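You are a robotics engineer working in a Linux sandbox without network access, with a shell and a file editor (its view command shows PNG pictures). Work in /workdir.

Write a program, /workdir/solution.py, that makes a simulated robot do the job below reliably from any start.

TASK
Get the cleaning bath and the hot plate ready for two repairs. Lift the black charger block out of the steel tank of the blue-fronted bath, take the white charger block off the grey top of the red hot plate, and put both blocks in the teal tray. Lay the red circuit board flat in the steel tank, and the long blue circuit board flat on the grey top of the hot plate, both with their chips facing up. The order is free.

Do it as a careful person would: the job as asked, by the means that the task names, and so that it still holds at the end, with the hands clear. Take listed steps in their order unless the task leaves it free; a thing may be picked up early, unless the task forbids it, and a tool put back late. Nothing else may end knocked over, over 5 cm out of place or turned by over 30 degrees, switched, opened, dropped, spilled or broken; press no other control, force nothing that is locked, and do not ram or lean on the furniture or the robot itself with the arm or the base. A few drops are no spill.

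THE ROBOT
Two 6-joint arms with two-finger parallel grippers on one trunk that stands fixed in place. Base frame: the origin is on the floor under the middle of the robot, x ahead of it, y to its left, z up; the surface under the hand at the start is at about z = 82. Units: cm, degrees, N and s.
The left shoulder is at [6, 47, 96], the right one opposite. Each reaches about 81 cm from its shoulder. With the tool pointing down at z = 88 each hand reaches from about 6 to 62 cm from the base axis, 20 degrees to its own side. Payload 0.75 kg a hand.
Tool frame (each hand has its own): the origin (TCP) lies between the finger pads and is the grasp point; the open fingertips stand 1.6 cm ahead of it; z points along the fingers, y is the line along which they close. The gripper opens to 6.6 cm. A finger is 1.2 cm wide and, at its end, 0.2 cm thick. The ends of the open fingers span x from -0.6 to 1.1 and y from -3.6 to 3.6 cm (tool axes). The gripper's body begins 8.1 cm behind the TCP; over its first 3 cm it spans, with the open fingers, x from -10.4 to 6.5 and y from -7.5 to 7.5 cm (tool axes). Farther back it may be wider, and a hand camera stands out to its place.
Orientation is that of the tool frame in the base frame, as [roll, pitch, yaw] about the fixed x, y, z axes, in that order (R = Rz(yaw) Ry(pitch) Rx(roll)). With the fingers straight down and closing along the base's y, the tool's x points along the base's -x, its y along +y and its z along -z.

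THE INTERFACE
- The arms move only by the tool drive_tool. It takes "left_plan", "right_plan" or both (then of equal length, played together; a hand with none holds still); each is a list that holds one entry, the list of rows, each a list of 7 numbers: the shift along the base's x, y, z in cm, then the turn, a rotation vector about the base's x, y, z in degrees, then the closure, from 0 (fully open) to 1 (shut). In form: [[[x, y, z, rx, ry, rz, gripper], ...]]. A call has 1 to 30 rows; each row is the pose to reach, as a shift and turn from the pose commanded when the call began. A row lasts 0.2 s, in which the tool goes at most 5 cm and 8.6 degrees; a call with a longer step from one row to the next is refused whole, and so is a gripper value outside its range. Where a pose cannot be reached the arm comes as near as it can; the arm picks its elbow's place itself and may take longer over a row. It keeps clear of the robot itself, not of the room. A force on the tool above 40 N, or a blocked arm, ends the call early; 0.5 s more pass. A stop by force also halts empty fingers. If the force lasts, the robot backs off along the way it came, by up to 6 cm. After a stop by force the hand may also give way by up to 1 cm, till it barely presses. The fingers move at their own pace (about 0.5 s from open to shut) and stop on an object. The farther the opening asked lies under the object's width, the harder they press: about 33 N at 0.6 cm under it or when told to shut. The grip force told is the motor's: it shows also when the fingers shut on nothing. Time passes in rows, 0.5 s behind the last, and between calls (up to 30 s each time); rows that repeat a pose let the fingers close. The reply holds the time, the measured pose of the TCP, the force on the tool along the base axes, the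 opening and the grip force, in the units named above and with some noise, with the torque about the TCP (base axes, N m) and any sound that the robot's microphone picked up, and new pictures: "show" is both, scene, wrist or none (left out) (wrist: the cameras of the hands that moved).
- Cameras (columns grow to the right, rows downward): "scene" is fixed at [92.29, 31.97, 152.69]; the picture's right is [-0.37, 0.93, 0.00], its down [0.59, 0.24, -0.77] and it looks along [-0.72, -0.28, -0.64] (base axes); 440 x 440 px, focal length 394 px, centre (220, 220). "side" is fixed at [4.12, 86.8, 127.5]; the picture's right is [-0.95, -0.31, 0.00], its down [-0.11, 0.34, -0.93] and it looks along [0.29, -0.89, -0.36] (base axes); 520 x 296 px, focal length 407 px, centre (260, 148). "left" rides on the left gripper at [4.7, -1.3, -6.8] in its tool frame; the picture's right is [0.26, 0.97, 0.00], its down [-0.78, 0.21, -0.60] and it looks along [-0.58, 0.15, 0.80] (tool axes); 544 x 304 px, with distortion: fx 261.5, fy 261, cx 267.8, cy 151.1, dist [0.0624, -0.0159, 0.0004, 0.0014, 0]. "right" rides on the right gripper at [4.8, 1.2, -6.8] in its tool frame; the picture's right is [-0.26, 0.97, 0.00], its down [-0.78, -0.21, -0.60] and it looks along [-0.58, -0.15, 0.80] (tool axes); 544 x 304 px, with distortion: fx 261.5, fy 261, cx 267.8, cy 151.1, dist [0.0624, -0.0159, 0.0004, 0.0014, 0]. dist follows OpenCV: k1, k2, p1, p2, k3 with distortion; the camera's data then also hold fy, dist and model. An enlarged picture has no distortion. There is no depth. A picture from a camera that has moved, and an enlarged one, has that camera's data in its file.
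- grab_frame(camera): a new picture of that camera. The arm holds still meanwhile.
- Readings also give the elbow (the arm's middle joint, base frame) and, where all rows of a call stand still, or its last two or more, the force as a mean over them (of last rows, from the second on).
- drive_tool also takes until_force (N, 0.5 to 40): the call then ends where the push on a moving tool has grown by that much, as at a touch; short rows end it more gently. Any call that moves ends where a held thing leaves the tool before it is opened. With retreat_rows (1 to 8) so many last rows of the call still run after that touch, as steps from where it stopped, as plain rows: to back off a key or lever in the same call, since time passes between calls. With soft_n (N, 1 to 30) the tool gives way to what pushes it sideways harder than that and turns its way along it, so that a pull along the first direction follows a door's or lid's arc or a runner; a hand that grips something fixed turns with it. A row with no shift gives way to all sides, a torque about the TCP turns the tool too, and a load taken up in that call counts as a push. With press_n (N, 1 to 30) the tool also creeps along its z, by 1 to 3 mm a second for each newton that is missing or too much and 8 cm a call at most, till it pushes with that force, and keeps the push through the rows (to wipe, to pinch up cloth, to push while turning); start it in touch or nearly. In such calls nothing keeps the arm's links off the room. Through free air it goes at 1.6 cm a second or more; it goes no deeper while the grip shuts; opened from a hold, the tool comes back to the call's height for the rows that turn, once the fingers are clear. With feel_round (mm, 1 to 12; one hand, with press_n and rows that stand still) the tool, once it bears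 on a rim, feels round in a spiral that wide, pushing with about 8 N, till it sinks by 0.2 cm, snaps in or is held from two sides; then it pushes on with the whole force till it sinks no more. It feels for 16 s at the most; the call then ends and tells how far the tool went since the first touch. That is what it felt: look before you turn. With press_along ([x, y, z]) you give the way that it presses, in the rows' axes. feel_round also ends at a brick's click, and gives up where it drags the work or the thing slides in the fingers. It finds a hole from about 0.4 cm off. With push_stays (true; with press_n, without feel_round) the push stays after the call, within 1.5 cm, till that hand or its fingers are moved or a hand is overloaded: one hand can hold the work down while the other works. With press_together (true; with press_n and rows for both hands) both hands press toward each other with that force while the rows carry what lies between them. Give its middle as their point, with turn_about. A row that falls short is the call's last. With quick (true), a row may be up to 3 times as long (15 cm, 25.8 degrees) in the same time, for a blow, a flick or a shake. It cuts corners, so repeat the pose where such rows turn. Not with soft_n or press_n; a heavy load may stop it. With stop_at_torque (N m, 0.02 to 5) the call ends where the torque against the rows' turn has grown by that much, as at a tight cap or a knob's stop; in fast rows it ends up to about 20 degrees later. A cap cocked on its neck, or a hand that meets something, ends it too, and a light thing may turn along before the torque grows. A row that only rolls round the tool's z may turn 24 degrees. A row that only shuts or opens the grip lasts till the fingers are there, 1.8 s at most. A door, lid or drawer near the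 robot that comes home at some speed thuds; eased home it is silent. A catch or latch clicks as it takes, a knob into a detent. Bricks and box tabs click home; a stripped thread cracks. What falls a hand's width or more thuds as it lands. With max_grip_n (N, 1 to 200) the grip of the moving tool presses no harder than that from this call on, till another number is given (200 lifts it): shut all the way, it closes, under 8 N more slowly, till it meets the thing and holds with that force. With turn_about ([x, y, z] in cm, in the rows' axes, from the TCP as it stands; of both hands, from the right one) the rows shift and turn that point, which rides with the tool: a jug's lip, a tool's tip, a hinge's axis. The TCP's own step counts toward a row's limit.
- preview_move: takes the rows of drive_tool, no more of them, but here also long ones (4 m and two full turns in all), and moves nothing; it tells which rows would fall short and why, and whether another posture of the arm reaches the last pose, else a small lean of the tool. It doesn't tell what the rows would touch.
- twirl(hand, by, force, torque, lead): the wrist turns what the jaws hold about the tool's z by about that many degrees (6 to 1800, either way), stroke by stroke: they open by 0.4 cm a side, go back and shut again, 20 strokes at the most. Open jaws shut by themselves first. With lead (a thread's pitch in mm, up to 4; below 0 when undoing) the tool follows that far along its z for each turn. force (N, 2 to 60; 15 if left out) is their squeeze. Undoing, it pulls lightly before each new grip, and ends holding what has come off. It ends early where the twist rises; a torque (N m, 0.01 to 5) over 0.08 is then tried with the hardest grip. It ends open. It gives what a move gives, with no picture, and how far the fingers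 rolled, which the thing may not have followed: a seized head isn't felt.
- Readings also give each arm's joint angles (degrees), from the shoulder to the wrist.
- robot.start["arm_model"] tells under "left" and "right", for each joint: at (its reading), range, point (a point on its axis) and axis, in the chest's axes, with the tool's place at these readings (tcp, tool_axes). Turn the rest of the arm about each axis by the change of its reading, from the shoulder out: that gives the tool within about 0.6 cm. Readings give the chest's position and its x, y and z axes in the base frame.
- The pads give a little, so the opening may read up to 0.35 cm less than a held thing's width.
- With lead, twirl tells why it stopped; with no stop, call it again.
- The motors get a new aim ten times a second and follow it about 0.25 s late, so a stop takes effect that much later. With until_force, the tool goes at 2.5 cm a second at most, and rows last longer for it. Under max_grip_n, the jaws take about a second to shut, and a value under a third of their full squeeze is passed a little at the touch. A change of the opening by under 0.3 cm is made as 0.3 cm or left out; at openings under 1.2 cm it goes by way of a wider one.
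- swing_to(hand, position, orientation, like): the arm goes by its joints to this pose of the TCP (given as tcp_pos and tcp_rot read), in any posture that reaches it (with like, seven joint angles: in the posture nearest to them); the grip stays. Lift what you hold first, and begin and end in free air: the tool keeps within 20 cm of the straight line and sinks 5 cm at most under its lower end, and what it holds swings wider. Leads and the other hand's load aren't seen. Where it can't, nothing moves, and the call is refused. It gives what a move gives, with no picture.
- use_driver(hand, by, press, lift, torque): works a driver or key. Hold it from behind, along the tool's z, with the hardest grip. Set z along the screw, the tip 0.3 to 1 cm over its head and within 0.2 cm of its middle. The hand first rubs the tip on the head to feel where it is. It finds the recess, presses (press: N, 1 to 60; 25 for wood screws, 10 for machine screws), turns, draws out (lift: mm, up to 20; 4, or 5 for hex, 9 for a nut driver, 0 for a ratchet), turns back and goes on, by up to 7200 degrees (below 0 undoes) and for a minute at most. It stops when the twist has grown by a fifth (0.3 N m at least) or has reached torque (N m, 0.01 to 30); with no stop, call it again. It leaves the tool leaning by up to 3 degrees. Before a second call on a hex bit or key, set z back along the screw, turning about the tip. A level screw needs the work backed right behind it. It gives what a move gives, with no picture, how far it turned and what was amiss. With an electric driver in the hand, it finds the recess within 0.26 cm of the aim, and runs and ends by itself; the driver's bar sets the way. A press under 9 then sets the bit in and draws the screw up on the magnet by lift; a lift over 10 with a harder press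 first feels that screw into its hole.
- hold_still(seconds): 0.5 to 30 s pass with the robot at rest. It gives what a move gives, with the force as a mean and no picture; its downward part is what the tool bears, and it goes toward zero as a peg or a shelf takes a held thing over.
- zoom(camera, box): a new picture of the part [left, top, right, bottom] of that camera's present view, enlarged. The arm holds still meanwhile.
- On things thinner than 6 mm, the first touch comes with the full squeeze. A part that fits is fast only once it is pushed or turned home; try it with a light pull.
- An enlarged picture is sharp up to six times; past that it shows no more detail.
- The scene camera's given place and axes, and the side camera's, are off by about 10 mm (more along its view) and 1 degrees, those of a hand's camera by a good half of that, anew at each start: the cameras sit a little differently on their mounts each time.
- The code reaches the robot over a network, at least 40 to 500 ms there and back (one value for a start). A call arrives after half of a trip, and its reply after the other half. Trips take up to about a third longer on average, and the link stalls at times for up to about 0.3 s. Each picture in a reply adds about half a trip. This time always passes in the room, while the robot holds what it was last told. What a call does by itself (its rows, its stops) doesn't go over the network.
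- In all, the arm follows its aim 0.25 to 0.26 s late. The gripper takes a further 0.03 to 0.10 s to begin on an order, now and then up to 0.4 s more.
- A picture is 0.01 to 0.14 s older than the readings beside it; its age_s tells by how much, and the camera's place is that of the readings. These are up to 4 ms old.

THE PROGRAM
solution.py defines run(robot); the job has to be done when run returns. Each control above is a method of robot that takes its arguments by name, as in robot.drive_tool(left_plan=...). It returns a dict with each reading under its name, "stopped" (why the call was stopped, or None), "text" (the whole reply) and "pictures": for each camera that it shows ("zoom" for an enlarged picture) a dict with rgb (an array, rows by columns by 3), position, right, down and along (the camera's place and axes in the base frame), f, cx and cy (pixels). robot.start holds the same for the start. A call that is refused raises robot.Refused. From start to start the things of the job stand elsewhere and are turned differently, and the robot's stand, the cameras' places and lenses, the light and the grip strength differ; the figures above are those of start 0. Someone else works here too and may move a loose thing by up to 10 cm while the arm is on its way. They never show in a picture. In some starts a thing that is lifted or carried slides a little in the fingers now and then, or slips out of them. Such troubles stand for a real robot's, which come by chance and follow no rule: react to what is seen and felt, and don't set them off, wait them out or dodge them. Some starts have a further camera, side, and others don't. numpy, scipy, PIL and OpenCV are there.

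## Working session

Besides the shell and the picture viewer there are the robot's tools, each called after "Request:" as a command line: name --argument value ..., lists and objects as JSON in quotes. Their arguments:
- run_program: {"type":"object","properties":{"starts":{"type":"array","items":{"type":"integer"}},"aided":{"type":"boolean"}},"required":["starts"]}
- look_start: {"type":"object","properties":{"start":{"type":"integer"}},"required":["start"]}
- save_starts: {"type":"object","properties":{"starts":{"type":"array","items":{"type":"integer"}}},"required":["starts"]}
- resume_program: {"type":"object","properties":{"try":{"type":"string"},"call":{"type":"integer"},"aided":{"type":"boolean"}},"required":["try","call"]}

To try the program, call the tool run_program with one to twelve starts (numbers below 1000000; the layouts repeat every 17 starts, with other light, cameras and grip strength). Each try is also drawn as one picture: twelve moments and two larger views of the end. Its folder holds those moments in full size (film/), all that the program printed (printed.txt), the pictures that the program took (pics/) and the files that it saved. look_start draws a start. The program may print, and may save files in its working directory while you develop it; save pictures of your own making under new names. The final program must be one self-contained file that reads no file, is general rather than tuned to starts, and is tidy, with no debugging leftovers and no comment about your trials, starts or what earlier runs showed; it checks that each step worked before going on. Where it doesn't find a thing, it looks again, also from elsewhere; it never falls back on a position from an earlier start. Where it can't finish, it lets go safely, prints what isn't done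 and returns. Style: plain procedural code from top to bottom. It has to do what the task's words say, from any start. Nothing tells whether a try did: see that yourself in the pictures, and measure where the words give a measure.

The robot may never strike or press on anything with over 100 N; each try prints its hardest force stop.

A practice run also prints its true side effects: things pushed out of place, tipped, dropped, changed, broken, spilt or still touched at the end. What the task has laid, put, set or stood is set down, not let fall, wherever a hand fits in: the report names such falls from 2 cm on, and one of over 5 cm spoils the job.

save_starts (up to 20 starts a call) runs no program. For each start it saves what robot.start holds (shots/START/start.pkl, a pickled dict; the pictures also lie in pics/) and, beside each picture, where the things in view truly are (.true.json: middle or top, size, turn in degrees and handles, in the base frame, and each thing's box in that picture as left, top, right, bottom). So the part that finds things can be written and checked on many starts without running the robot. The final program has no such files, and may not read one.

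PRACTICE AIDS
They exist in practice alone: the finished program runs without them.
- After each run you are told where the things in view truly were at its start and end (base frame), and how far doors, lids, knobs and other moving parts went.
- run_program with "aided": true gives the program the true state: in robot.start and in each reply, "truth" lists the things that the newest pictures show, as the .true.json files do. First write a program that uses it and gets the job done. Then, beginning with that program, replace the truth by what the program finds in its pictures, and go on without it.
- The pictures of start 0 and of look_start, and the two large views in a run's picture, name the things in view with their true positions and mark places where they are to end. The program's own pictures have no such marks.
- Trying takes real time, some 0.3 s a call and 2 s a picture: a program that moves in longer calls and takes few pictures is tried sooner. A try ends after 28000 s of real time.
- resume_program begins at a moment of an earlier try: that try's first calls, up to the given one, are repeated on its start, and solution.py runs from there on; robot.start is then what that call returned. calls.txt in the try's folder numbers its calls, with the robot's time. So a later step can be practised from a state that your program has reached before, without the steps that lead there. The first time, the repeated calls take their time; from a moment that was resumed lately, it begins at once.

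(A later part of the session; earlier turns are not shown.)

```bash
cd /workdir; cat src/e_plan.py
```

```text
# ---------------------------------------------------------------- keeping clear

def hand_points(opening):
    """Points on the fingers, the gripper's body and the wrist, in the hand's frame."""
    fingers = [[x, side * (opening / 2 + 0.22 + 0.43 * height), -height] for height in np.arange(0, 9.7, 0.8)
               for side in (-1, 1) for x in np.linspace(-0.5 - 0.35 * height, 0.5 + 0.21 * height, 3)]
    half = [(6.5, 0), (6.5, 3), (5, 5.5), (3.5, 7.5), (1, 7.5), (-1.5, 7.5), (-4.5, 7.5), (-6.5, 6), (-8.5, 5), (-10.4, 3.5), (-10.4, 1)]
    body = [[x, side * y, -height] for x, y in half for side in (-1, 1) for height in (8.6 if x > 6 else 9.7, 11.5, 13.5)]
    wrist = [spin(yaw) @ [5.0, 0, -height] for yaw in range(0, 360, 45) for height in (16, 19, 22, 25)]
    return np.array(fingers + body + wrist)


def obstacles(things, without, above):
    """The blocks of all other known things that stand higher than a level, as rows (x, y, length, width, top, yaw)."""
    rows = [[*placed(thing.pose, [x, y, 0])[:2], length, width, thing.pose[0][2] + top, np.radians(heading(thing.pose[1]))]
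            for thing in vars(things).values() if thing.pose and thing is not without
            for x, y, length, width, top in thing.blocks]
    return np.array([row for row in rows + [[0, 0, 999, 999, BENCH, 0]] if row[4] > above + 0.2]).reshape(-1, 6)


def clearance(points, blocks):
    x, y, length, width, top, yaw = blocks.T[..., None]
    dx, dy = points[:, 0] - x, points[:, 1] - y
    gaps = np.maximum(abs(dx * np.cos(yaw) + dy * np.sin(yaw)) - length / 2, abs(dy * np.cos(yaw) - dx * np.sin(yaw)) - width / 2)
    return np.maximum(gaps, points[:, 2] - top).min(initial=99.0)


def strain(hand, pose, room):
    """The cost of a pose of the hand that has this much room around it; endless if it cannot be taken."""
    spare = spare_reach(hand, pose)
    if spare < 1 or room < 0.35:
        return np.inf
    return 2 * max(2.2 - room, 0) ** 2 + 0.15 * max(5 - spare, 0) ** 2 + abs(wrist_roll(hand, pose)) / 150


def route(hand, things, end, room=3.4):
    """The way over everything to a pose, or to as near above it as leaves this much room."""
    points = hand_points(hand.opening)
    if hand.load:
        points = np.vstack([points, local(hand.grip, hand.load.points)])
    blocks = obstacles(things, hand.load, 0)
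    poses = [hand.wish] + way(hand, hand.wish, end, 3.0)
    needed = np.array([pose[0][2] + next(lift for lift in np.arange(0, 99, 0.5) if clearance(placed(raised(pose, lift), points), blocks) > room)
                       for pose in poses])
    arch = maximum_filter1d(np.minimum(np.maximum.accumulate(needed), np.maximum.accumulate(needed[::-1])[::-1]), 3)
    steps = np.arange(len(poses))
    heights = (arch - 2.8 * abs(steps - steps[:, None])).max(1)
    return [raised(pose, height - pose[0][2]) for pose, height in zip(poses + [end], [*heights, needed[-1]])]


def travel(hand, things, end):
    move(hand, route(hand, things, end))


def descend(hand, pose):
    """Come down to a pose in short steps, which the hand can follow closely."""
    while hand.wish[0][2] > pose[0][2] + 3.5:
        steer(hand, raised(pose, hand.wish[0][2] - pose[0][2] - 2.5))
    steer(hand, pose)


def touch_down(hand, steps, push):
    """Sink by steps until the hand bears on something and lags behind its command; then ease off to a lag of push."""
    slack, lag = hand_pose(hand)[0][2] - hand.aim[0][2], 0.0
    for step in steps:
        drive(hand, way(hand, hand.aim, raised(hand.aim, -step), 0.31))
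        lag = hand_pose(hand)[0][2] - hand.aim[0][2] - slack
        if lag > 0.45 and hand.reply[hand.name + "_force"][2] > 8.5:
            break
    drive(hand, [raised(hand.aim, lag - push)])
    hand.wish = np.r_[hand.wish[0][:2], hand_pose(hand)[0][2]], hand.wish[1]


# ---------------------------------------------------------------- looking around

def look_at(hand, things, spot, angle, distance, slant=0.44):
    """Take a picture of a spot, with the hand turned by an angle from its plain way of facing it."""
    offset = [4.7 - slant * (distance + 8.4), 0, distance]
    poses = [(spot - axes @ offset, axes) for axes in
             (hand_axes(bearing(hand, spot) + part * angle, lean) for part in (1, 0.5, 0) for lean in (0, 10, 20, 30))]
    pose = next((pose for pose in poses if spare_reach(hand, pose) > 1), None)
    if pose is None:
        return None
    travel(hand, things, raised(pose, 1.5))
    move(hand, [raised(hand.wish, -1.5)], 1.0)
    return look(hand)


def park(hand, things):
    travel(hand, things, (np.array([22.0, 36.0 * hand.side, 110.0]), hand_axes(0)))


def survey(hand, things):
    """Pictures of the hand's half of the bench from high up."""
    views = []
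    move(hand, [raised(hand.wish, max(108 - hand.wish[0][2], 0))])
    for x, y, z, yaw in ((22, 36, 112, 0), (22, 29, 114, 0), (22, 22, 112, 0), (20, 8, 106, 0), (34, 20, 106, -80)):
        pose = np.array([x, y * hand.side, z], float), hand_axes(yaw * hand.side)
        travel(hand, things, raised(pose, 1.5))
        move(hand, [pose], 1.0)
        views.append(look(hand))
    return views


def calibrate(hand, things, views):
    """Learn where the hand and its camera truly are, from the fingertips and from views of the nearest board."""
    if find_mount(hand, views) < 0.6:
        raise Trouble(f"the {hand.name} camera does not show its fingertips")
    middle = np.array([36.0, 15.0 * hand.side, BENCH])
    matches = [(find([put_right(hand, view)], things, board, middle, 26), board) for view in views[2:] for board in (things.red, things.blue)]
    matches = [(match, board) for match, board in matches if match.pose]
    if not matches:
        raise Trouble(f"the {hand.name} camera sees no circuit board")
    match, board = max(matches, key=lambda pair: min(pair[0].score, 0.8) + 0.003 * hand.side * pair[0].pose[0][1])
    spot, sightings = match.pose[0], []
    for angle in (30, 80, -30, -80, 0, 55, -55, 110, -110, 15, -15):
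        view = look_at(hand, things, spot, angle * hand.side, 19.5)
        match = view and find([view], things, board, spot, 14)
        if match and match.score > 0.8 * board.sure:
            pose = fit_board(view, match.pose)
            spot = match.pose[0]
            if pose:
                sightings.append((view.reading, relative(corrected(hand, view.reading), pose)))
                while fit_flaws(hand, sightings) > 4.5 and len(sightings) > 1:
                    sightings.pop(0)
                spot = np.r_[joined(corrected(hand, view.reading), sightings[-1][1])[0][:2], BENCH]
                board.pose = spot, match.pose[1]
        if len(sightings) == 4:
            break
    if len(sightings) < 2:
        raise Trouble(f"the {hand.name} camera could not be set on the {board.name}")


def find_appliance(hand, things, views):
    """Find the appliance on the hand's half of the bench."""
    views, middle = [put_right(hand, view) for view in views[:3]], np.array([40.0, 28.0 * hand.side, BENCH])
    choices = [thing for thing in (things.bath, things.plate) if not thing.pose]
    for count, angle in enumerate((0, -70, 50, -35, 25, 80, -100)):
        match, thing = max(((find(views, things, thing, middle, 18), thing) for thing in choices), key=lambda pair: pair[0].score)
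        if count >= 3 and match.score > thing.sure:
            thing.pose = match.pose
            return thing
        spot = match.pose[0] + thing.size[2] * UP if match.pose else middle + 12 * UP
        views += filter(None, [look_at(hand, things, spot, angle * hand.side, 17, 0.6)])
    raise Trouble(f"the {hand.name} camera finds no appliance")


def locate(hand, things, thing, guess):
    """Find a loose thing: at the guessed spot from several sides, then all over the hand's part of the bench."""
    sweep = [np.array([x, y * hand.side, BENCH]) for y in (10, -4, 22, 36, 48) for x in (30, 44)]
    spots, tried = [thing.pose[0] if thing.pose else guess] * 3 + sweep * 2, []
    for angle in np.resize((0, 60, -60, 25, -100, 100, -25), 20):
        if not spots:
            break
        spot = spots.pop(0)
        spot = np.r_[spot[:2], ground(things, spot) if thing.goal else BENCH]
        view = look_at(hand, things, spot + thing.size[2] * UP, angle * hand.side, *((11, 0.46) if thing.goal else (20, 0.52)))
        match = view and find([view], things, thing, spot, 14)
        if match and match.score > thing.sure and match.share > (0.75 if thing.goal else 0.6):
            return settle(things, thing, match)
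        if match and match.score > 0.7 * thing.sure and sum(np.linalg.norm(match.pose[0] - old) < 3 for old in tried) < 2:
            tried.append(match.pose[0])
            spots.insert(0, match.pose[0])
    raise Lost(f"the {thing.name} is nowhere to be seen")


def confirm(hand, things, thing):
    """Look from where the hand is: is the thing still within a finger's width of its known place?"""
    match = find([look(hand)], things, thing, thing.pose[0], 1.4, heading(thing.pose[1]) + np.array([-5, 5]))
    if match.share < 0.2 or match.score * (0.7 + 0.3 / match.share) < 0.8 * thing.sure:
        return False
    settle(things, thing, match)
    return True


# ---------------------------------------------------------------- choosing grips and places

def grips(hand, things, thing, pose):
    """The ways to take a thing that lies at a pose, cheapest first, as (cost, hand's pose in the thing's frame, opening)."""
    blocks, width = obstacles(things, thing, pose[0][2]), thing.size[1]
    leans, shifts, height = ((0, 8, -8), (0, 1, -1, 2, -2), 0.0) if is_board(thing) else ((0, 10, -10, 18, 25, 32), (0, 0.7, -0.7), 0.2)
    found = []
    for opening in (OPEN, width + 1.1):
        points = hand_points(opening)
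        for flip, lean, shift in product((0, 180), leans, shifts):
            grip = np.array([shift, 0, height]), hand_axes(flip, lean)
            at = joined(pose, grip)
            cost = strain(hand, at, clearance(placed(at, points), blocks)) + abs(lean) * (0.3 if is_board(thing) else 0.03)
            found.append((cost + 0.6 * abs(shift) + 0.8 * (OPEN - opening), grip, opening))
    return sorted((entry for entry in found if entry[0] < np.inf), key=lambda entry: entry[0])


def best_place(hand, things, thing, grip, limit=np.inf):
    """The cost and pose of the best place for a thing, so gripped, in its goal; the tray has a half for each hand."""
    holder = thing.goal
    level = BENCH + holder.floor[2]
    blocks = obstacles(things, thing, level)
    points = np.vstack([placed(grip, hand_points(thing.size[1] + 1.0)), thing.points])
    taken = wrist_roll(hand, joined(thing.pose, grip))
    home = np.array([0.0, 0.0 if is_board(thing) else 4.5 * hand.side])
    spots = [home] if is_board(thing) else np.array(list(product((-1.5, 0, 1.5), np.arange(-6, 6.1, 0.75))))
    best = limit, None
    for spot in sorted(spots, key=lambda spot: np.linalg.norm(spot - home)):
        place = np.r_[placed(holder.pose, [*spot, 0])[:2], level]
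        away = 0.6 * np.linalg.norm(spot - home) + sum(max(4 - 1.5 * np.linalg.norm(place - old), 0) for old in thing.blocked)
        for yaw in range(0, 360, 10) if away < best[0] else ():
            pose = place, spin(heading(holder.pose[1]) + yaw)
            at = joined(pose, grip)
            cost = away + abs(wrist_roll(hand, at) - taken) / 120
            if cost + strain(hand, at, 9) < best[0]:
                cost += strain(hand, at, clearance(placed(pose, points), blocks))
                best = min(best, (cost, pose), key=lambda entry: entry[0])
    return best


def best_grip(hand, things, thing, choices):
    """Of the ways to take a thing, the grip and opening that serve best to put it in its goal as well."""
    best = np.inf, *choices[0][1:]
    for cost, grip, opening in choices:
        if cost < best[0]:
            best = min(best, (cost + best_place(hand, things, thing, grip, best[0] - cost)[0] + 0.01, grip, opening), key=lambda entry: entry[0])
    return best


def best_prop(hand, things, thing):
    """The best pose for the board in the hand to lean in, with one end on the bench and the other on the tray's rim."""
    tray, blocks = things.tray, obstacles(things, thing, BENCH)
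    fingers, foot = hand_points(thing.size[1] + 1.1), thing.points[thing.points[:, 0] < -1]
    best = np.inf, None
    for side, part, flip in product((0, 90, 270), np.linspace(-1, 1, 9), (0, 180)):
        depth, length = tray.size[:2] if side == 0 else tray.size[1::-1]
        facing = spin(heading(tray.pose[1]) + side)
        slope = (tray.pose[0] + facing @ [-depth / 2 - 2.5, part * (length / 2 - 3.5), 1.7], facing @ turn([0, -20.5, 0]))
        pose = slope[0], slope[1] @ spin(flip)
        at = raised(pose, -1.5)[0], pose[1] @ hand.grip[1]
        if placed(slope, foot)[:, 0].min() > WORK_AREA[0] - 2:
            cost = strain(hand, at, clearance(np.vstack([placed(at, fingers), placed(slope, foot)]), blocks)) + 0.5 * part ** 2
            cost += np.linalg.norm(at[0] - hand.wish[0]) / 12 + abs(wrist_roll(hand, at) - wrist_roll(hand, hand.wish)) / 60
            best = min(best, (cost, pose), key=lambda entry: entry[0])
    return best[1]


def best_slide(hand, things, thing):
    """How to slide a thing to where the fingers have room: the cost, the fingertips' pose on it, and the shift."""
    level = thing.pose[0][2]
    blocks, shut = obstacles(things, thing, level), hand_points(0.0)
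    room = min(clearance(placed(thing.pose, thing.points), blocks) - 0.1, 0.8)
    best = np.inf, None, None
    for distance, direction in product((2, 3.5, 5, 7, 9, 12), range(0, 360, 30)):
        shift = spin(direction)[:, 0] * distance
        end = thing.pose[0] + shift, thing.pose[1]
        if (0.25 * distance > best[0] or abs(end[0][0] - np.mean(WORK_AREA)) > max(np.ptp(WORK_AREA) / 2, abs(thing.pose[0][0] - np.mean(WORK_AREA)))
                or np.any(ground(things, placed(end, thing.points)) != level)
                or any(clearance(placed(thing.pose, thing.points) + part * shift, blocks) < room for part in (0.25, 0.5, 0.75, 1))):
            continue
        cost = 0.25 * distance + min((entry[0] for entry in grips(hand, things, thing, end)), default=np.inf)
        for yaw, lean in product(range(0, 360, 30) if cost < best[0] else (), (0, 10, 20, 30)):
            press = thing.pose[0] + thing.size[2] * UP, hand_axes(yaw, lean)
            total = cost + 0.02 * lean + max(strain(hand, at, clearance(placed(at, shut), blocks))
                                             for at in (press, (press[0] + shift, press[1])))
            best = min(best, (total, press, shift), key=lambda entry: entry[0])
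    return best


# ---------------------------------------------------------------- handling the things

def come_to(hand, things, thing, grip, opening):
    """Bring the fingertips to just above their place on a thing; False if it seems to have moved meanwhile."""
    def over(height):
        place, axes = joined(raised(thing.pose, thing.rise), grip)
        return place + axes[:, 2] / axes[2, 2] * (height + thing.size[2] - grip[0][2]), axes

    found_again = any(np.linalg.norm(thing.pose[0] - spot) < 1.5 for spot in thing.doubted)
    travel(hand, things, over(7))
    for height in (4.5, 2.2):
        descend(hand, over(height))
        if not confirm(hand, things, thing) and not found_again:
            thing.doubted.append(thing.pose[0])
            return False
    set_opening(hand, opening)
    for height in (1.2, 0.4):
        descend(hand, over(height))
    return True


def back_off(hand):
    move(hand, [raised(hand.wish, 6)], 1.5)
    set_opening(hand, OPEN)


def holds(hand):
    return abs(gap(hand) - hand.load.size[1] + 0.12) < 0.35


def slide(hand, things, thing, press, shift):
    """Slide a thing along with the shut fingertips on its middle."""
    if come_to(hand, things, thing, relative(thing.pose, press), 0.0):
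        touch_down(hand, [0.9, 0.5, 0.5, 0.5], 0.9)
        drive(hand, way(hand, hand.aim, (hand.aim[0] + shift + unit(shift), hand.aim[1]), 0.4))
        hand.wish, thing.pose = (hand.wish[0] + shift, hand.wish[1]), (thing.pose[0] + shift, thing.pose[1])
        thing.slides += 1
        back_off(hand)


def squeeze(hand, thing):
    """Shut the fingers slowly on a thing; if their drag on the ground stops the arm, they finish with the arm relaxed."""
    opening = thing.size[1] - 1.0
    try:
        drive(hand, [hand.aim] * 7, [*np.linspace(hand.opening, opening, 6)[1:], opening, opening])
    except Trouble:
        set_opening(hand, opening)
    if not holds(hand):
        raise Trouble(f"the fingers missed the {thing.name}")


def take(hand, things, thing):
    """Grip a thing, or else make it easier to grip; hand.load tells which."""
    choices = grips(hand, things, thing, thing.pose)
    cost = choices[0][0] if choices else np.inf
    if cost > 4 + 2 * thing.slides:
        sliding, press, shift = best_slide(hand, things, thing)
        if sliding + 1 < cost:
            return slide(hand, things, thing, press, shift)
    if not choices:
        raise Trouble(f"the {hand.name} hand has no way to take the {thing.name}")
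    _, grip, opening = best_grip(hand, things, thing, choices)
    if not come_to(hand, things, thing, grip, opening):
        return
    if not is_board(thing):
        descend(hand, raised(joined(thing.pose, grip), thing.rise + 0.9))
    touch_down(hand, [1.1, 0.5, 0.5, 0.5], 0.4 if is_board(thing) else -0.2)
    hand.load, hand.grip, thing.laid = thing, grip, False
    squeeze(hand, thing)
    hand.grip = np.array([local(thing.pose, hand_pose(hand)[0])[0], *grip[0][1:]]), grip[1]
    if is_board(thing) and not in_goal(thing):
        take_deeper(hand, things, thing)


def take_deeper(hand, things, thing):
    """Lean a board, held by the very fingertips, on the tray's rim and grip it again well inside the fingers."""
    pose = best_prop(hand, things, thing)
    if pose is None:
        return
    if thing.pose[0][2] == BENCH:
        pose = raised(pose, hand.wish[0][2] - BENCH)
    at = joined(pose, hand.grip)
    try:
        move(hand, [raised(hand.wish, 0.6), *route(hand, things, raised(at, 1.2), 1.0)])
        steer(hand, raised(at, 0.3))
    except Trouble:
        if holds(hand) or np.linalg.norm(hand.wish[0] - at[0]) > 2.5:
            raise
    set_opening(hand, thing.size[1] + 1.1)
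    hand.grip = np.zeros(3), hand.grip[1]
    steer(hand, raised(joined(pose, hand.grip), -0.6))
    touch_down(hand, [1.1, 0.5, 0.5], -0.2)
    squeeze(hand, thing)


def carry(hand, things, pose):
    """Take the load in one sweep to a pose and lower it until it bears; tells how far above the pose that is."""
    at, low = joined(pose, hand.grip), 0.9 if is_board(hand.load) else 2.9
    if np.linalg.norm(at[0] - hand.wish[0]) < 1.5:
        path = [raised(at, 2.9), raised(at, 3.4), raised(at, 3.4)]
    else:
        path = route(hand, things, raised(at, low + 3.5)) + [raised(at, low + 3.5), raised(at, low + 1.7)]
    move(hand, [raised(hand.wish, 0.6), raised(hand.wish, 1.8), *path, raised(at, low + 0.6), raised(at, low)])
    hand.load.laid = is_board(hand.load)
    touch_down(hand, [0.9] + [0.6] * (3 if is_board(hand.load) else 7), 0.1)
    return hand.wish[0][2] - at[0][2]


def put(hand, things, thing):
    """Set the load down in its goal and let go."""
    pose = thing.pose if in_goal(thing) else best_place(hand, things, thing, hand.grip)[1]
    if pose is None:
        raise Trouble(f"the {hand.name} hand has no way to put the {thing.name} in the {thing.goal.name}")
    if carry(hand, things, pose) > 2.0 + thing.goal.rise:
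        thing.blocked.append(pose[0])
        raise Trouble(f"the {thing.name} met something on its way down")
    thing.laid = True
    let_go(hand, things)


def let_go(hand, things):
    thing, hand.load = hand.load, None
    place, axes = joined(hand_pose(hand), inverse(hand.grip))
    thing.pose = np.r_[place[:2], ground(things, place)], spin(heading(axes))
    set_opening(hand, thing.size[1] + 1.0)
    back_off(hand)


def free_hand(hand, things):
    """After a trouble: put back what the fingers still hold, open them and draw back."""
    if hand.load and holds(hand):
        carry(hand, things, hand.load.pose)
    if hand.load:
        let_go(hand, things)
    elif hand.opening < OPEN:
        back_off(hand)


def in_goal(thing):
    return np.all(within(thing.goal, placed(thing.pose, thing.points), -0.3))


def deliver(hand, things, thing, guess):
    """Work on a thing until the camera shows it in its goal, where the hand has set it down."""
    for _ in range(12):
        try:
            free_hand(hand, things)
            if thing.goal is things.tray or not thing.laid:
                locate(hand, things, things.tray, np.array([43.0, 4.0, BENCH]))
            locate(hand, things, thing, guess)
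            if thing.laid and in_goal(thing):
                return True
            take(hand, things, thing)
            if hand.load:
                put(hand, things, thing)
        except Trouble as trouble:
            print(f"{thing.name}: {trouble}")
            if isinstance(trouble, Lost):
                break
    free_hand(hand, things)
    return False


# ---------------------------------------------------------------- the job

def run(robot):
    things = make_things()
    hands = [make_hand(robot, name) for name in ("left", "right")]
    park(hands[1], things)
    jobs = []
    for hand in hands:
        views = survey(hand, things)
        calibrate(hand, things, views)
        appliance = find_appliance(hand, things, views)
        jobs.append((hand, appliance, *((things.black, things.red) if appliance is things.bath else (things.white, things.blue))))
        if hand is hands[0]:
            park(hand, things)
    for hand, appliance, charger, board in jobs[::-1]:
        if deliver(hand, things, charger, appliance.pose[0]):
            deliver(hand, things, board, np.array([33.0, 10.0 * hand.side, BENCH]))
        park(hand, things)
```

```bash
cd /workdir; cat src/c_find.py src/d_board.py; cat dev/dbg.py dev/x_peek.py dev/build.sh dev/lg.sh dev/ev.sh
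```

```text
# ---------------------------------------------------------------- the things

def outline(length, width, height, shown=0, count=8):
    """Points along a level rectangle, as rows (x, y, z, edge direction, normal of the face that shows them).

    They are always in sight (shown 0), only from outside (1), or only from inside (-1).
    """
    rows = []
    for yaw, reach, run in ((0, length, width), (90, width, length), (180, length, width), (270, width, length)):
        out, along = spin(yaw)[:2, :2].T
        rows += [[*(out * reach / 2 + along * run * part), height, yaw + 90, *(shown * out)]
                 for part in np.linspace(-0.38, 0.38, count)]
    return np.array(rows)


def area(xs, ys, zs, normal=(0, 0)):
    """Rows like those of outline for a grid of points."""
    return np.array([[x, y, z, 0, *normal] for x in xs for y in ys for z in zs], float)


def walls(length, width, thickness, top):
    x, y = (length - thickness) / 2, (width - thickness) / 2
    return [block for side in (-1, 1) for block in ((side * x, 0, thickness, width, top), (0, side * y, length, thickness, top))]


def make_thing(name, size, blocks, edges, patches, sure, marks=(), yaws=180, floor=None):
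    """What is known of a thing; its pose, once found, is that of the middle of its underside.

    blocks   the room it takes, as (x, y, length, width, top)
    edges    where it shows edges
    patches  (points, tint, share of them that must have it)
    marks    (points, tint) that speak for it
    sure     the likeness from which a match counts
    yaws     how far it may be turned either way
    floor    length, width and height of the surface that takes other things
    """
    points = [[x + u * length, y + v * width, z] for x, y, length, width, top in blocks
              for u in np.linspace(-0.5, 0.5, 7) for v in np.linspace(-0.5, 0.5, 5) for z in (0, top)]
    return SimpleNamespace(name=name, size=np.array(size), blocks=np.array(blocks, float), points=np.array(points),
                           edges=np.vstack(edges), patches=patches, marks=marks, sure=sure, yaws=yaws, floor=floor,
                           pose=None, goal=None, rise=0.0, laid=False, slides=0, doubted=[], blocked=[])


def make_charger(name, body, lettering):
    top = area((-1.6, -1.0, 1.0, 1.6), (-1.1, 0, 1.1), [2.6])
    return make_thing(
        name, (5.2, 4.0, 2.6), [(0, 0, 5.2, 4.0, 2.6), (0, 0, 7.4, 2.2, 1.6)],
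        [outline(5.1, 3.9, 2.4), outline(5.1, 3.9, 0.2, 1), area(np.linspace(3.1, 4.0, 5), (-0.9, 0.9), [1.3])],
        [(top, body, 0.75), (top, "plain", 0.7)], 0.55, [(area([0], np.linspace(-0.9, 0.9, 7), [2.6]), lettering)])


def make_board(name, colour):
    bare = np.vstack([area(np.linspace(-3.6, 1.6, 6), (-1.9, 1.9), [0.16]), area((-3.4, 1.4), (-1, 0, 1), [0.16])])
    return make_thing(name, (9.6, 4.6, 0.5), [(0, 0, 9.6, 4.6, 0.5)], [outline(9.6, 4.6, 0.16, count=10)],
                      [(bare, colour, 0.75)], 0.68, [(area((2.5, 3.5), (-1.2, -0.2, 0.8), [0.16]), "lighter")])


def make_things():
    things = SimpleNamespace(
        black=make_charger("black charger", "dark", "lighter"), white=make_charger("white charger", "pale", "darker"),
        red=make_board("red board", "red"), blue=make_board("blue board", "blue"),
        tray=make_thing(
            "tray", (13.0, 20.0, 2.6), walls(13, 20, 0.5, 2.6),
            [outline(13, 20, 2.6, -1), outline(12.6, 19.6, 2.6, 1, 4), outline(12.6, 19.6, 0.1, 1)],
            [(outline(12.2, 19.2, 2.5), "teal", 0.97), (outline(8, 14, 0.3), "teal", 0.3)], 0.55, yaws=90, floor=(13.0, 20.0, 0.4)),
        bath=make_thing(
            "bath", (17.5, 21.5, 14.6), walls(17.5, 21.5, 2.3, 14.6) + [(0, 0, 17.5, 21.5, 9.2), (-9.7, 0, 2.4, 19, 6.5)],
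            [outline(17.5, 21.5, 14.3), outline(13.9, 17.7, 14.3), outline(12.4, 16.4, 9.2, -1), outline(17.3, 21.3, 0.9, 1)],
            [(outline(16, 20, 14.4), "grey", 0.7)], 0.36,
            [(area([-8.8], np.linspace(-8, 8, 9), (2.5, 4.5, 6.5), (-1, 0)), "blue")], yaws=42, floor=(13.2, 17.2, 9.2)),
        plate=make_thing(
            "hot plate", (18.0, 17.0, 9.2), [(0, 0, 18, 17, 7.4), (0, 0, 16.4, 15.4, 9.2), (-10, 0, 2.6, 16, 5.5)],
            [outline(16.4, 15.4, 9.2, -1), outline(16.4, 15.4, 8.4, 1), outline(18, 17, 0.6, 1)],
            [(outline(13, 12, 9.2), "grey", 0.7), (outline(17.6, 16.6, 7.1, 1), "red", 0.3)],
            0.42, yaws=42, floor=(16.4, 15.4, 9.2)))
    things.black.goal = things.white.goal = things.tray
    things.red.goal, things.blue.goal = things.bath, things.plate
    return things


def is_board(thing):
    return thing.size[2] < 1


def within(holder, points, margin=0.0):
    return np.all(abs(local(holder.pose, points)[..., :2]) < np.array(holder.floor[:2]) / 2 - margin, axis=-1)


def ground(things, points):
    """The height of the surface that a small thing would lie on at each point."""
    heights = np.full(np.shape(points)[:-1], BENCH)
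    for holder in (things.tray, things.bath, things.plate):
        if holder.pose:
            heights = np.where(within(holder, points), BENCH + holder.floor[2], heights)
    return heights


def settle(things, thing, match):
    """Note where a thing has been found; what lies in it has come along."""
    for other in vars(things).values():
        if thing.floor and thing.pose and other.goal and other.pose and within(thing, other.pose[0]):
            other.pose = joined(match.pose, relative(thing.pose, other.pose))
    thing.pose, thing.rise = match.pose, max(match.rise, 0.0)


# ---------------------------------------------------------------- finding things in pictures

def tints(rgb, bright, scale):
    """Where a top view has each tint."""
    red, green, blue = cv2.split(cv2.GaussianBlur(rgb.clip(0), (0, 0), 1.2) + 4)
    level = np.log(green + 20)
    fine, middling, coarse = (cv2.GaussianBlur(level, (0, 0), width * scale) for width in (0.1, 0.25, 0.7))
    grey = np.maximum.reduce([red, green, blue]) < 1.4 * np.minimum.reduce([red, green, blue])
    return dict(red=(red > 1.3 * green) & (red > 1.3 * blue), blue=(blue > 1.15 * green) & (blue > 1.3 * red),
                teal=(green > 1.35 * red) & (blue < 1.3 * green) & (blue > 0.75 * green), grey=grey,
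                dark=green < 0.42 * bright, pale=grey & (green > 0.6 * bright),
                plain=cv2.morphologyEx(fine, cv2.MORPH_GRADIENT, np.ones((5, 5))) < 0.12,
                lighter=((middling - coarse) / 0.05).clip(-1, 1), darker=((coarse - middling) / 0.035).clip(-1, 1))


def edge_field(rgb, blur):
    """Edges as complex numbers: twice their direction, and a size of 1 along the middle of a clear one."""
    level = cv2.GaussianBlur(np.log(rgb.clip(0) + 20), (0, 0), blur)
    down, across = np.gradient(level * blur, axis=(0, 1))
    power, cosine, sine = (cv2.GaussianBlur(part.mean(2), (0, 0), 0.6 * blur) for part in
                           (down ** 2 + across ** 2, down ** 2 - across ** 2, -2 * down * across))
    return (cosine + 1j * sine) / (cv2.dilate(power, np.ones([int(4 * blur) | 1] * 2)) + 0.012 ** 2)


def make_plan(view, thing, spots):
    """The view as from straight above, at the height of the thing's top, with its tints and edges."""
    radius = np.linalg.norm(thing.size[:2]) / 2
    scale = max(36 / radius, 4.0)
    middle = (spots.max(0) + spots.min(0)) / 2 + thing.size[2] * UP
    points = middle + grid(np.ptp(spots, axis=0)[:2] + 2 * (1.3 * radius + thing.size[2]), scale)
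    rgb, clear = top_view(view, points)
    return SimpleNamespace(
        camera=view.pose[0], corner=points[0, 0], scale=scale,
        clear=cv2.erode(clear.astype(np.uint8), np.ones((5, 5)), borderValue=0) > 0,
        layers=dict(tints(rgb, np.percentile(view.rgb[..., 1], 92), scale),
                    rough=edge_field(rgb, radius * scale / 14), sharp=edge_field(rgb, 1.4)))


def read_off(plans, layer, rows, spots, yaw):
    """For a thing at each spot: the sum of a layer over its points, how many are seen, and how many should be."""
    axes, sums = spin(yaw), np.zeros((3, len(spots)))
    normals = rows[:, 4:] @ axes[:2, :2].T
    for plan in plans:
        x, y, z = (np.float32(plan.camera[i] - spots[:, i, None]) - np.float32(rows[:, :3] @ axes[i]) for i in range(3))
        shown = x * normals[:, 0] + y * normals[:, 1] >= 0
        stretch = plan.scale * (plan.camera[2] - plan.corner[2]) / z
        column, row = ((plan.scale * (plan.camera[i] - plan.corner[i]) + 0.5 - offset * stretch)
                       .astype(int).clip(0, plan.clear.shape[1 - i] - 1) for i, offset in enumerate((x, y)))
        seen, values = shown & plan.clear[row, column], plan.layers[layer][row, column]
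        if np.iscomplexobj(values):
            values = (values * np.exp(-2j * np.radians(rows[:, 3] + yaw))).real
        sums += (values * seen).sum(1), seen.sum(1), shown.sum(1)
    return sums


def likeness(plans, layer, thing, spots, yaw):
    """How much the views look like the thing at each spot, and what share of its edges they show."""
    total, seen, shown = read_off(plans, layer, thing.edges, spots, yaw)
    score = total / (0.7 * seen + 0.3 * shown)
    for rows, tint in thing.marks:
        score += 0.2 * read_off(plans, tint, rows, spots, yaw)[0] / len(rows) / len(plans)
    for rows, tint, share in thing.patches:
        total, count, _ = read_off(plans, tint, rows, spots, yaw)
        score *= np.minimum((total + 1) / (share * count + 1), 1)
    return score, seen / shown


def find(views, things, thing, centre, reach, yaws=None):
    """The best match for a thing within reach of centre, turned by one of the yaws.

    In a single view it may seem to stand a little above or below the ground, as the camera's height is not known exactly.
    """
    radius = np.linalg.norm(thing.size[:2]) / 2
    everywhere = grid([2 * reach] * 2, 12 / radius).reshape(-1, 3) + centre
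    everywhere[:, 2] = ground(things, everywhere) if thing.goal else BENCH
    everywhere = everywhere[everywhere[:, 0] < BACK]
    yaws = np.arange(-thing.yaws, thing.yaws, 6) if yaws is None else yaws
    rises = np.arange(-1.2, 1.7, 0.4) if len(views) == 1 else np.zeros(1)
    best = SimpleNamespace(score=0.0, share=0.0, pose=None, rise=0.0)
    for height in np.unique(everywhere[:, 2]):
        spots = everywhere[everywhere[:, 2] == height]
        plans = [make_plan(view, thing, spots) for view in views]
        rows, tint, _ = thing.patches[0]
        total, seen, shown = read_off(plans, tint, rows, spots, 0)
        spots = spots[(total >= 0.25 * seen) & (seen >= 0.2 * shown)]
        scores = np.array([likeness(plans, "rough", thing, spots, yaw)[0] for yaw in yaws])
        for _ in range(6 if len(spots) else 0):
            turned, index = np.unravel_index(scores.argmax(), scores.shape)
            scores[np.ix_(abs(wrap(yaws - yaws[turned])) < 15, np.linalg.norm(spots - spots[index], axis=1) < radius / 6.5)] = -1
            sight = plans[0].camera - spots[index]
            near = (grid([radius / 4] * 2, plans[0].scale)[..., None, :] + spots[index] + np.outer(rises, sight / sight[2])).reshape(-1, 3)
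            for yaw in yaws[turned] + np.arange(-6, 7):
                score, share = likeness(plans, "sharp", thing, near, yaw)
                score -= 0.7 / radius ** 2 * abs(near[:, 2] - height)
                top = score.argmax()
                if score[top] > best.score:
                    best = SimpleNamespace(score=score[top], share=share[top], rise=near[top, 2] - height,
                                           pose=(np.r_[near[top, :2], height], spin(yaw)))
    return best


def find_rings(view, pose, leeway):
    """The pixels of a board's four gold rings near where the pose has them, and how well each matches."""
    scale = 30
    radius = np.linalg.norm(grid((0.75, 0.75), scale), axis=-1)
    ring = cv2.GaussianBlur(((radius > 0.12) & (radius < 0.26)).astype(np.float32), (0, 0), 1.5)
    patch = grid([2 * leeway + 0.8] * 2, scale)
    pixels, scores = [], []
    for centre in BOARD_RINGS:
        rgb, clear = top_view(view, placed(pose, patch + centre))
        gold = np.minimum(rgb[..., 0], rgb[..., 1]) - 0.6 * rgb[..., 2]
        strength, likeness = (cv2.matchTemplate(gold, ring, way) for way in (cv2.TM_CCOEFF, cv2.TM_CCOEFF_NORMED))
        likeness *= cv2.matchTemplate(1 - clear.astype(np.float32), (radius < 0.3).astype(np.float32), cv2.TM_CCORR) < 0.5
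        merit = (strength * likeness.clip(0) ** 2)[1:-1, 1:-1]
        row, column = np.add(np.unravel_index(merit.argmax(), merit.shape), 1)
        fine = [np.clip(0.5 * (a - c) / min(a - 2 * b + c, -1e-6), -1, 1) for a, b, c in
                (strength[row, column - 1:column + 2], strength[row - 1:row + 2, column])]
        offset = (np.add([column, row], fine) - len(strength) // 2) / scale
        pixels.append(project(view, placed(pose, centre + [*offset, 0.0])))
        scores.append(likeness[row, column])
    return np.array(pixels), np.array(scores)


def fit_board(view, pose):
    """The full pose of a board from its four rings, or None if they do not bear it out."""
    for leeway in (0.7, 0.25):
        pixels, scores = find_rings(view, pose, leeway)
        if scores.min() < 0.4:
            return None
        start = pose
        fit = least_squares(lambda change: np.r_[(project(view, placed(nudged(start, change), BOARD_RINGS)) - pixels).ravel(),
                                                 0.01 * change[3:5]], np.zeros(6))
        pose = nudged(start, fit.x)
    return pose if abs(fit.fun[:8]).max() < 0.35 else None


def fit_flaws(hand, sightings):
    """Work out the arm's flaws from sightings of one level board; tells how far the worst of them is off."""
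    spread = np.r_[[2.5] * 6, [0.4] * 3, [0.7] * 3, 0.3]
    noise = np.array([0.2, 0.2, 0.15, 0.5, 0.5, 0.3])
    effects = [flaw_effects(hand, reading) for reading, _ in sightings]
    last = joined(corrected(hand, sightings[-1][0]), sightings[-1][1])

    def misses(values):
        board = np.r_[values[13:15], BENCH], spin(values[15])
        return np.concatenate([(difference(joined(board, inverse(seen)), reading) - effect @ values[:13]) / noise
                               for (reading, seen), effect in zip(sightings, effects)] + [values[:13] / spread])

    fit = least_squares(misses, np.r_[hand.flaws, last[0][:2], heading(last[1])], loss="soft_l1", f_scale=2.0)
    hand.flaws = fit.x[:13]
    return abs(fit.fun[:-13]).max()


# ================================================================ DEBUG
import pickle, traceback, time
np.set_printoptions(precision=2, suppress=True, linewidth=200)
D = SimpleNamespace(views=[], finds=[], truth=None, clock=0, calls=0, log=[])
class Spy:
    def __init__(s, r):
        s.r, s.start, s.Refused = r, r.start, r.Refused; D.truth = r.start.get('truth'); D.truth0 = D.truth
    def __getattr__(s, n):
        def f(**kw):
            r = getattr(s.r, n)(**kw); D.calls += 1
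            if r.get('truth'): D.truth = r['truth']
            D.clock = r.get('clock', D.clock)
            if n == 'drive_tool':
                D.log.append((D.calls, {k: v for k, v in r.items() if k not in ('pictures', 'truth')}, kw))
                if r['stopped'] or 'short' in r['text'] or 'sound' in r['text'].lower() or 'heard' in r['text'].lower():
                    say('!! TEXT', [l for l in r['text'].split('\n') if not l.startswith(('left_', 'right_', 'chest', 'clock', 'stops so')) and 'joints allow' not in l]); D.summary.append('!' + (r['stopped'] or ('-' * 30 + ('short' if 'short' in r['text'] else 'heard')))[30:60])
            return r
        return f
def say(*a): print(f'[{D.calls:3d} {D.clock:5.0f}]', *a)
def ps(p): return 'None' if p is None else f'({p[0][0]:.1f},{p[0][1]:.1f},{p[0][2]:.1f}|{heading(p[1]):.0f})'
def wrapf(name, after=None, before=None):
    f = globals()[name]
    def g(*a, **k):
        if before: before(*a)
        t = time.process_time(); r = f(*a, **k); D.dt = time.process_time() - t
        if after: after(r, *a)
        return r
    globals()[name] = g
wrapf('slide', lambda *a: D.summary.append('slid'))
def _look(v, hand):
    v.index, v.hand, v.truth, v.call, v.load = len(D.views), hand.name, D.truth, D.calls, hand.load and hand.load.name; D.views.append(v)
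def _find(r, views, things, thing, centre, reach, yaws=None):
    D.finds.append(dict(views=[(v.index, v.pose) for v in views], thing=thing.name, centre=centre, reach=reach, r=r, poses={k: t.pose for k, t in vars(things).items()}))
    say(f'  find {thing.name} v{[v.index for v in views]} r{reach} {r.score:.2f}/{r.share:.2f}', ps(r.pose), f'rise {r.rise:.1f} {D.dt:.1f}s')
def _steer(r, hand, pose, *a):
    n = hand.name; say('    steer', ps(pose), 'err', difference(hand_pose(hand), pose), 'F', hand.reply[n + '_force'])
wrapf('look', _look); wrapf('find', _find); wrapf('steer', _steer)
wrapf('set_opening', lambda r, h, o: say('    opening', round(o, 1), 'gap', gap(h), h.reply[h.name + '_finger_force'], ps(hand_pose(h))))
wrapf('travel', lambda r, h, t, e: say('    travel', h.name, ps(e), '->', ps(h.wish), 'err', difference(hand_pose(h), h.wish), 'gap', gap(h)))
wrapf('find_mount', lambda r, h, v: say('mount', r, difference(h.mount, h.given_mount)))
wrapf('fit_flaws', lambda r, h, s: say('  flaws', len(s), round(r, 1), h.flaws))
wrapf('best_grip', lambda r, *a: say(f'grip {r[0]:.1f}', r[1] and (r[1][0], heading(r[1][1]).round(), np.degrees(np.arcsin((spin(-heading(r[1][1])) @ r[1][1])[0, 2])).round()), r[2], f'{D.dt:.1f}s'))
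wrapf('best_slide', lambda r, *a: say(f'slide {r[0]:.1f}', ps(r[1]), r[2], f'{D.dt:.1f}s'))
wrapf('confirm', lambda r, h, ts, t: r or (say('NOT CONFIRMED', t.name), D.summary.append('moved? ' + t.name)))
wrapf('touch_down', lambda r, h, d, p: say('    touched at', ps(hand_pose(h)), 'F', h.reply[h.name + '_force']), lambda h, d, p: say('    touch from', ps(hand_pose(h)), 'err', difference(hand_pose(h), h.wish), 'F', h.reply[h.name + '_force']))
wrapf('carry', lambda r, h, ts, p: say('    carried', round(r, 2)))
wrapf('squeeze', lambda r, h, o: say('    squeezed', gap(h), h.reply[h.name + '_finger_force'], ps(hand_pose(h)), 'F', h.reply[h.name + '_force']))
wrapf('let_go', lambda r, h, t: say('let go'))
wrapf('put', None, lambda h, ts, t: say('put', t.name, 'grip', h.grip[0], 'cost', round(best_place(h, ts, t, h.grip)[0], 1)))
wrapf('deliver', lambda r, h, ts, t, g: (say('DELIVERED' if r else 'FAILED', t.name, ps(t.pose)), D.summary.append(f"{t.name}:{'ok' if r else 'FAILED'}")))
D.summary = []
wrapf('best_prop', lambda r, h, ts, t: say('prop', ps(r), r and ps(joined(r, h.grip)), 'from', ps(h.wish)))
def _deep(r, h, ts, t):
    if 'PEEK' in globals(): look(h); say('DEEP', ps(hand_pose(h)), [(x['centre'], x['tilt']) for x in D.truth if x['name'] == 'logic board' and x['tilt'] > 3])
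wrapf('take_deeper', _deep)
_run = run
def run(robot):
    try: _run(Spy(robot))
    except Exception: print(traceback.format_exc()); D.summary.append('CRASH')
    for v in D.views: v.rgb = v.rgb.astype('u1'); v.clear = v.clear.astype('u1')
    pickle.dump(dict(views=D.views, finds=D.finds, truth=D.truth0, log=D.log), open('views.pkl', 'wb'))
    print(' ' * 1500, D.summary, D.calls, 'calls', len(D.views), 'pictures')
PEEK=1
cd /workdir
if [ "$1" = final ]; then cat src/*.py > solution.py; else cat src/*.py dev/dbg.py $1 > solution.py; fi
python3 -m py_compile solution.py && wc -l solution.py
# usage: lg.sh RUN START FROMPATTERN N
grep -v "^ *$" /workdir/runs/$1_start$2/printed.txt | cut -c1-${5:-170} | awk -v p="$3" '$0~p{f=1} f' | head -${4:-60}
# usage: ev.sh RUN START [FROMPATTERN] [N]
grep -v "^ *$" /workdir/runs/$1_start$2/printed.txt | awk -v p="${3:-.}" '$0~p{f=1} f' | grep -E "DROP|TRUTH|!!|^[a-z].*:|slide |DELIV|FAILED|NOT CONF|carried|squeezed|^\[.*\] put" | sed -E 's/\[[0-9]+\.[0-9], [0-9]+\.[0-9], [0-9]+\.[0-9]\]\)/)/g; s/ +/ /g' | cut -c1-${5:-190} | head -${4:-60}
```

Request:
run_program --starts '[2,5,9,13,29,34,42,12]' --aided true

```text
start 2: the program ran to its end; ended at 491 s after 300 calls; force stops 0; side effects: none; picture: runs/013_start2/film.png
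truly, at the start (base frame, cm): wall charger middle [36.6, 33.1, 92.5], turned -92.0 degrees; job tray middle [41.0, 5.0, 83.2], turned 0.0 degrees; wall charger middle [38.5, -31.1, 92.5], turned -33.0 degrees; logic board middle [28.0, 7.5, 82.2], turned 18.0 degrees; ultrasonic bath tank top [36.7, 33.1, 91.2], turned -90.0 degrees; logic board middle [27.2, -8.3, 82.2], turned -26.0 degrees; preheater plate top [39.0, -29.0, 91.2], turned -90.0 degrees; ultrasonic bath stop button middle [27.8, 25.4, 87.0], slid to -0.0 (shut 0.0, open 0.3); preheater middle [39.0, -29.0, 86.6], turned -90.0 degrees; preheater heat dial middle [29.0, -29.3, 85.6], turned to 0.0 degrees (shut 0.0, open 240.0); ultrasonic bath middle [36.7, 33.1, 89.3], turned -90.0 degrees; ultrasonic bath time dial middle [27.0, 34.0, 86.5], turned to 120.0 degrees (shut 0.0, open 240.0); mended lead left half middle [52.1, 12.3, 82.4]; preheater power switch middle [29.6, -35.5, 86.0], turned to -12.0 degrees (shut -12.0, open 12.0); tweezers middle [52.0, -18.0, 82.4], turned -80.0 degrees; mended lead left plug middle [52.0, 18.6, 82.6], turned -88.0 degrees
truly, at the end (base frame, cm): wall charger middle [39.3, 11.0, 83.7], turned -127.0 degrees; job tray middle [41.3, 5.3, 83.2], turned 0.0 degrees; wall charger middle [41.6, 1.5, 83.7], turned -1.0 degrees; logic board middle [36.3, 33.1, 91.4], turned 91.0 degrees; ultrasonic bath tank top [36.7, 33.1, 91.2], turned -90.0 degrees; logic board middle [38.4, -29.9, 91.4], turned -59.0 degrees; preheater plate top [39.0, -29.0, 91.2], turned -90.0 degrees; preheater power switch middle [29.6, -35.5, 86.0], turned to -12.0 degrees (shut -12.0, open 12.0); preheater heat dial middle [29.0, -29.3, 85.6], turned to 0.0 degrees (shut 0.0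, open 240.0); ultrasonic bath middle [36.7, 33.1, 89.3], turned -90.0 degrees; preheater middle [39.0, -29.0, 86.6], turned -90.0 degrees; ultrasonic bath cord middle [43.8, 43.0, 83.0]; ultrasonic bath plug middle [42.9, 52.2, 84.1], turned -85.0 degrees; preheater cord middle [51.1, -33.8, 83.7]; screwdriver middle [50.7, -37.2, 82.6], turned 0.0 degrees; preheater plug middle [56.1, -39.0, 84.3], turned -90.0 degrees
truly, parts that move: ultrasonic bath stop button slides from 0 (shut) to 3 (open) mm: -0 at the start, -0 to -0 on the way, -0 at the end; preheater heat dial turns from 0 (shut) to 240 (open) degrees: 0 at the start, 0 to 0 on the way, 0 at the end; ultrasonic bath time dial turns from 0 (shut) to 240 (open) degrees: 120 at the start, 120 to 120 on the way, 120 at the end; preheater power switch turns from -12 (shut) to 12 (open) degrees: -12 at the start, -12 to -12 on the way, -12 at the end; ultrasonic bath start button slides from 0 (shut) to 3 (open) mm: -0 at the start, -0 to -0 on the way, -0 at the end; board holder screw knob turns from 0 (shut) to 630 (open) degrees: 0 at the start, 0 to 0 on the way, 0 at the end; board holder jaw slides from 0 (shut) to 14 (open) mm: 0 at the start, 0 to 0 on the way, 0 at the end
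 1.4]
[288   469] DEEP (32.7,6.9,82.1|0) [([31.2, 7.4, 83.6], 17)]
[288   469] put red board grip [0. 0. 0.] cost 0.9
[289   474]     touch from (37.5,32.8,93.0|1) err [ 0.06 -0.32  0.9  -0.51 -0.72 -0.05] F [2.8, -1.6, 6.2]
[293   478]     touched at (37.6,32.8,91.4|1) F [0.8, -1.5, 10.8]
[293   478]     carried 0.19
[294   480]     opening 5.6 gap 5.6 0.0 (37.6,32.6,91.4|1)
[296   485]     opening 6.6 gap 6.59 0.0 (37.3,32.9,96.9|1)
[296   485] let go
[297   487]     travel left (33.8,34.5,104.2|-24) -> (33.8,34.5,104.2|-24) err [ 0.44 -0.36  0.09 -0.41  0.54  0.22] gap 6.59
[299   488]   find red board v[60] r14 0.87/0.82 (36.8,33.0,91.2|-178) rise 0.8 0.3s
[299   488] DELIVERED red board (36.8,33.0,91.2|-178)
[300   491]     travel left (22.0,36.0,110.0|-0) -> (22.0,36.0,110.0|-0) err [ 0.5  -0.51  0.66 -0.43 -0.43 -0.2 ] gap 6.59
                                                                                                                                                                                                                                                                                                                                                                                                                                                                                                                                                                                                                                                                                                                                                                                                                                                                                                                                                                                                                                                                                                                                                                                                                                                                                                                                                                                                                                                                                                                                                             ['white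 charger:ok', 'moved? blue board', 'blue board:ok', 'black charger:ok', '! the held thing left the tool;', 'red board:ok'] 300 calls 61 pictures

start 5: the program ran to its end; ended at 512 s after 302 calls; force stops 0; side effects: bath plug tipped; picture: runs/013_start5/film.png
truly, at the start (base frame, cm): wall charger middle [36.6, 33.1, 92.5], turned -92.0 degrees; job tray middle [42.2, 5.8, 83.4], turned -4.0 degrees; wall charger middle [37.5, -34.0, 92.5], turned -144.0 degrees; logic board middle [29.8, 10.7, 82.2], turned 3.0 degrees; ultrasonic bath tank top [36.7, 33.0, 91.2], turned -90.0 degrees; logic board middle [32.1, -13.7, 82.2], turned -36.0 degrees; preheater plate top [39.0, -29.0, 91.2], turned -90.0 degrees; ultrasonic bath middle [36.8, 33.0, 89.3], turned -90.0 degrees; mended lead left half middle [52.1, 12.3, 82.4]; mended lead left plug middle [52.0, 18.6, 82.6], turned -88.0 degrees; sleeved splice middle [52.5, 5.5, 82.6], turned -88.0 degrees; preheater heat dial middle [28.9, -29.3, 85.6], turned to 0.0 degrees (shut 0.0, open 240.0); preheater middle [39.0, -29.0, 86.6], turned -90.0 degrees; mended lead right half middle [52.9, -1.4, 82.4]; preheater power switch middle [29.6, -35.5, 86.0], turned to -12.0 degrees (shut -12.0, open 12.0); mended lead right plug middle [53.0, -7.6, 82.6], turned -88.0 degrees
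truly, at the end (base frame, cm): wall charger middle [43.5, 9.3, 83.8], turned -146.0 degrees; job tray middle [41.3, 5.7, 83.4], turned -6.0 degrees; wall charger middle [40.9, 1.2, 83.8], turned 173.0 degrees; logic board middle [35.5, 33.5, 91.3], turned 91.0 degrees; ultrasonic bath tank top [37.1, 34.3, 91.2], turned -86.0 degrees; logic board middle [38.6, -29.5, 91.4], turned -62.0 degrees; preheater plate top [39.0, -29.0, 91.2], turned -90.0 degrees; ultrasonic bath time dial middle [27.4, 34.5, 86.5], turned to 120.0 degrees (shut 0.0, open 240.0); preheater power switch middle [29.6, -35.5, 86.0], turned to -12.0 degrees (shut -12.0, open 12.0); preheater heat dial middle [28.9, -29.3, 85.6], turned to 0.0 degrees (shut 0.0, open 240.0); ultrasonic bath middle [37.2, 34.3, 89.3], turned -86.0 degrees; preheater middle [39.0, -29.0, 86.6], turned -90.0 degrees; ultrasonic bath cord middle [43.5, 44.6, 83.0]; ultrasonic bath plug middle [41.8, 53.6, 84.1], turned -89.0 degrees; preheater cord middle [51.1, -33.9, 83.7]; screwdriver middle [50.7, -37.2, 82.6], turned 0.0 degrees
truly, parts that move: preheater heat dial turns from 0 (shut) to 240 (open) degrees: 0 at the start, 0 to 0 on the way, 0 at the end; preheater power switch turns from -12 (shut) to 12 (open) degrees: -12 at the start, -12 to -12 on the way, -12 at the end; ultrasonic bath time dial turns from 0 (shut) to 240 (open) degrees: 120 at the start, 120 to 120 on the way, 120 at the end; ultrasonic bath start button slides from 0 (shut) to 3 (open) mm: -0 at the start, -0 to -0 on the way, -0 at the end; ultrasonic bath stop button slides from 0 (shut) to 3 (open) mm: -0 at the start, -0 to -0 on the way, -0 at the end; board holder screw knob turns from 0 (shut) to 630 (open) degrees: 0 at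 the start, 0 to 0 on the way, 0 at the end; board holder jaw slides from 0 (shut) to 14 (open) mm: 0 at the start, 0 to 0 on the way, 0 at the end
-0.67 -0.4   0.07] F [1.6, -1.3, 6.5]
[292   495]     touched at (37.3,33.7,91.3|3) F [-3.3, -0.1, 9.7]
[292   495]     carried 0.08
[293   497]     opening 5.6 gap 5.55 0.2 (37.2,33.4,91.3|3)
[295   501]     opening 6.6 gap 6.6 0.2 (37.0,33.9,96.8|3)
[295   501] let go
[296   503]     travel left (33.4,35.4,104.2|-23) -> (33.4,35.4,104.2|-23) err [ 0.29 -0.1   0.02 -0.48  1.04  0.46] gap 6.6
[298   504]   find red board v[60] r14 0.85/0.75 (35.8,33.9,91.2|-178) rise 0.8 0.3s
[299   508]     travel left (32.4,31.4,104.2|36) -> (32.4,31.4,104.2|36) err [0.02 0.09 0.15 0.22 0.05 0.17] gap 6.6
[301   509]   find red board v[61] r14 0.94/1.00 (36.0,33.7,91.2|-175) rise 0.8 0.3s
[301   509] DELIVERED red board (36.0,33.7,91.2|-175)
[302   512]     travel left (22.0,36.0,110.0|-0) -> (22.0,36.0,110.0|-0) err [ 0.44 -0.07  0.48 -0.54 -0.17  0.58] gap 6.6
                                                                                                                                                                                                                                                                                                                                                                                                                                                                                                                                                                                                                                                                                                                                                                                                                                                                                                                                                                                                                                                                                                                                                                                                                                                                                                                                                                                                                                                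                                                                                                             ['! the held thing left the tool;', 'white charger:ok', 'blue board:ok', 'black charger:ok', 'slid', 'red board:ok'] 302 calls 62 pictures

start 9: the program ran to its end; ended at 382 s after 242 calls; force stops 0; side effects: none; picture: runs/013_start9/film.png
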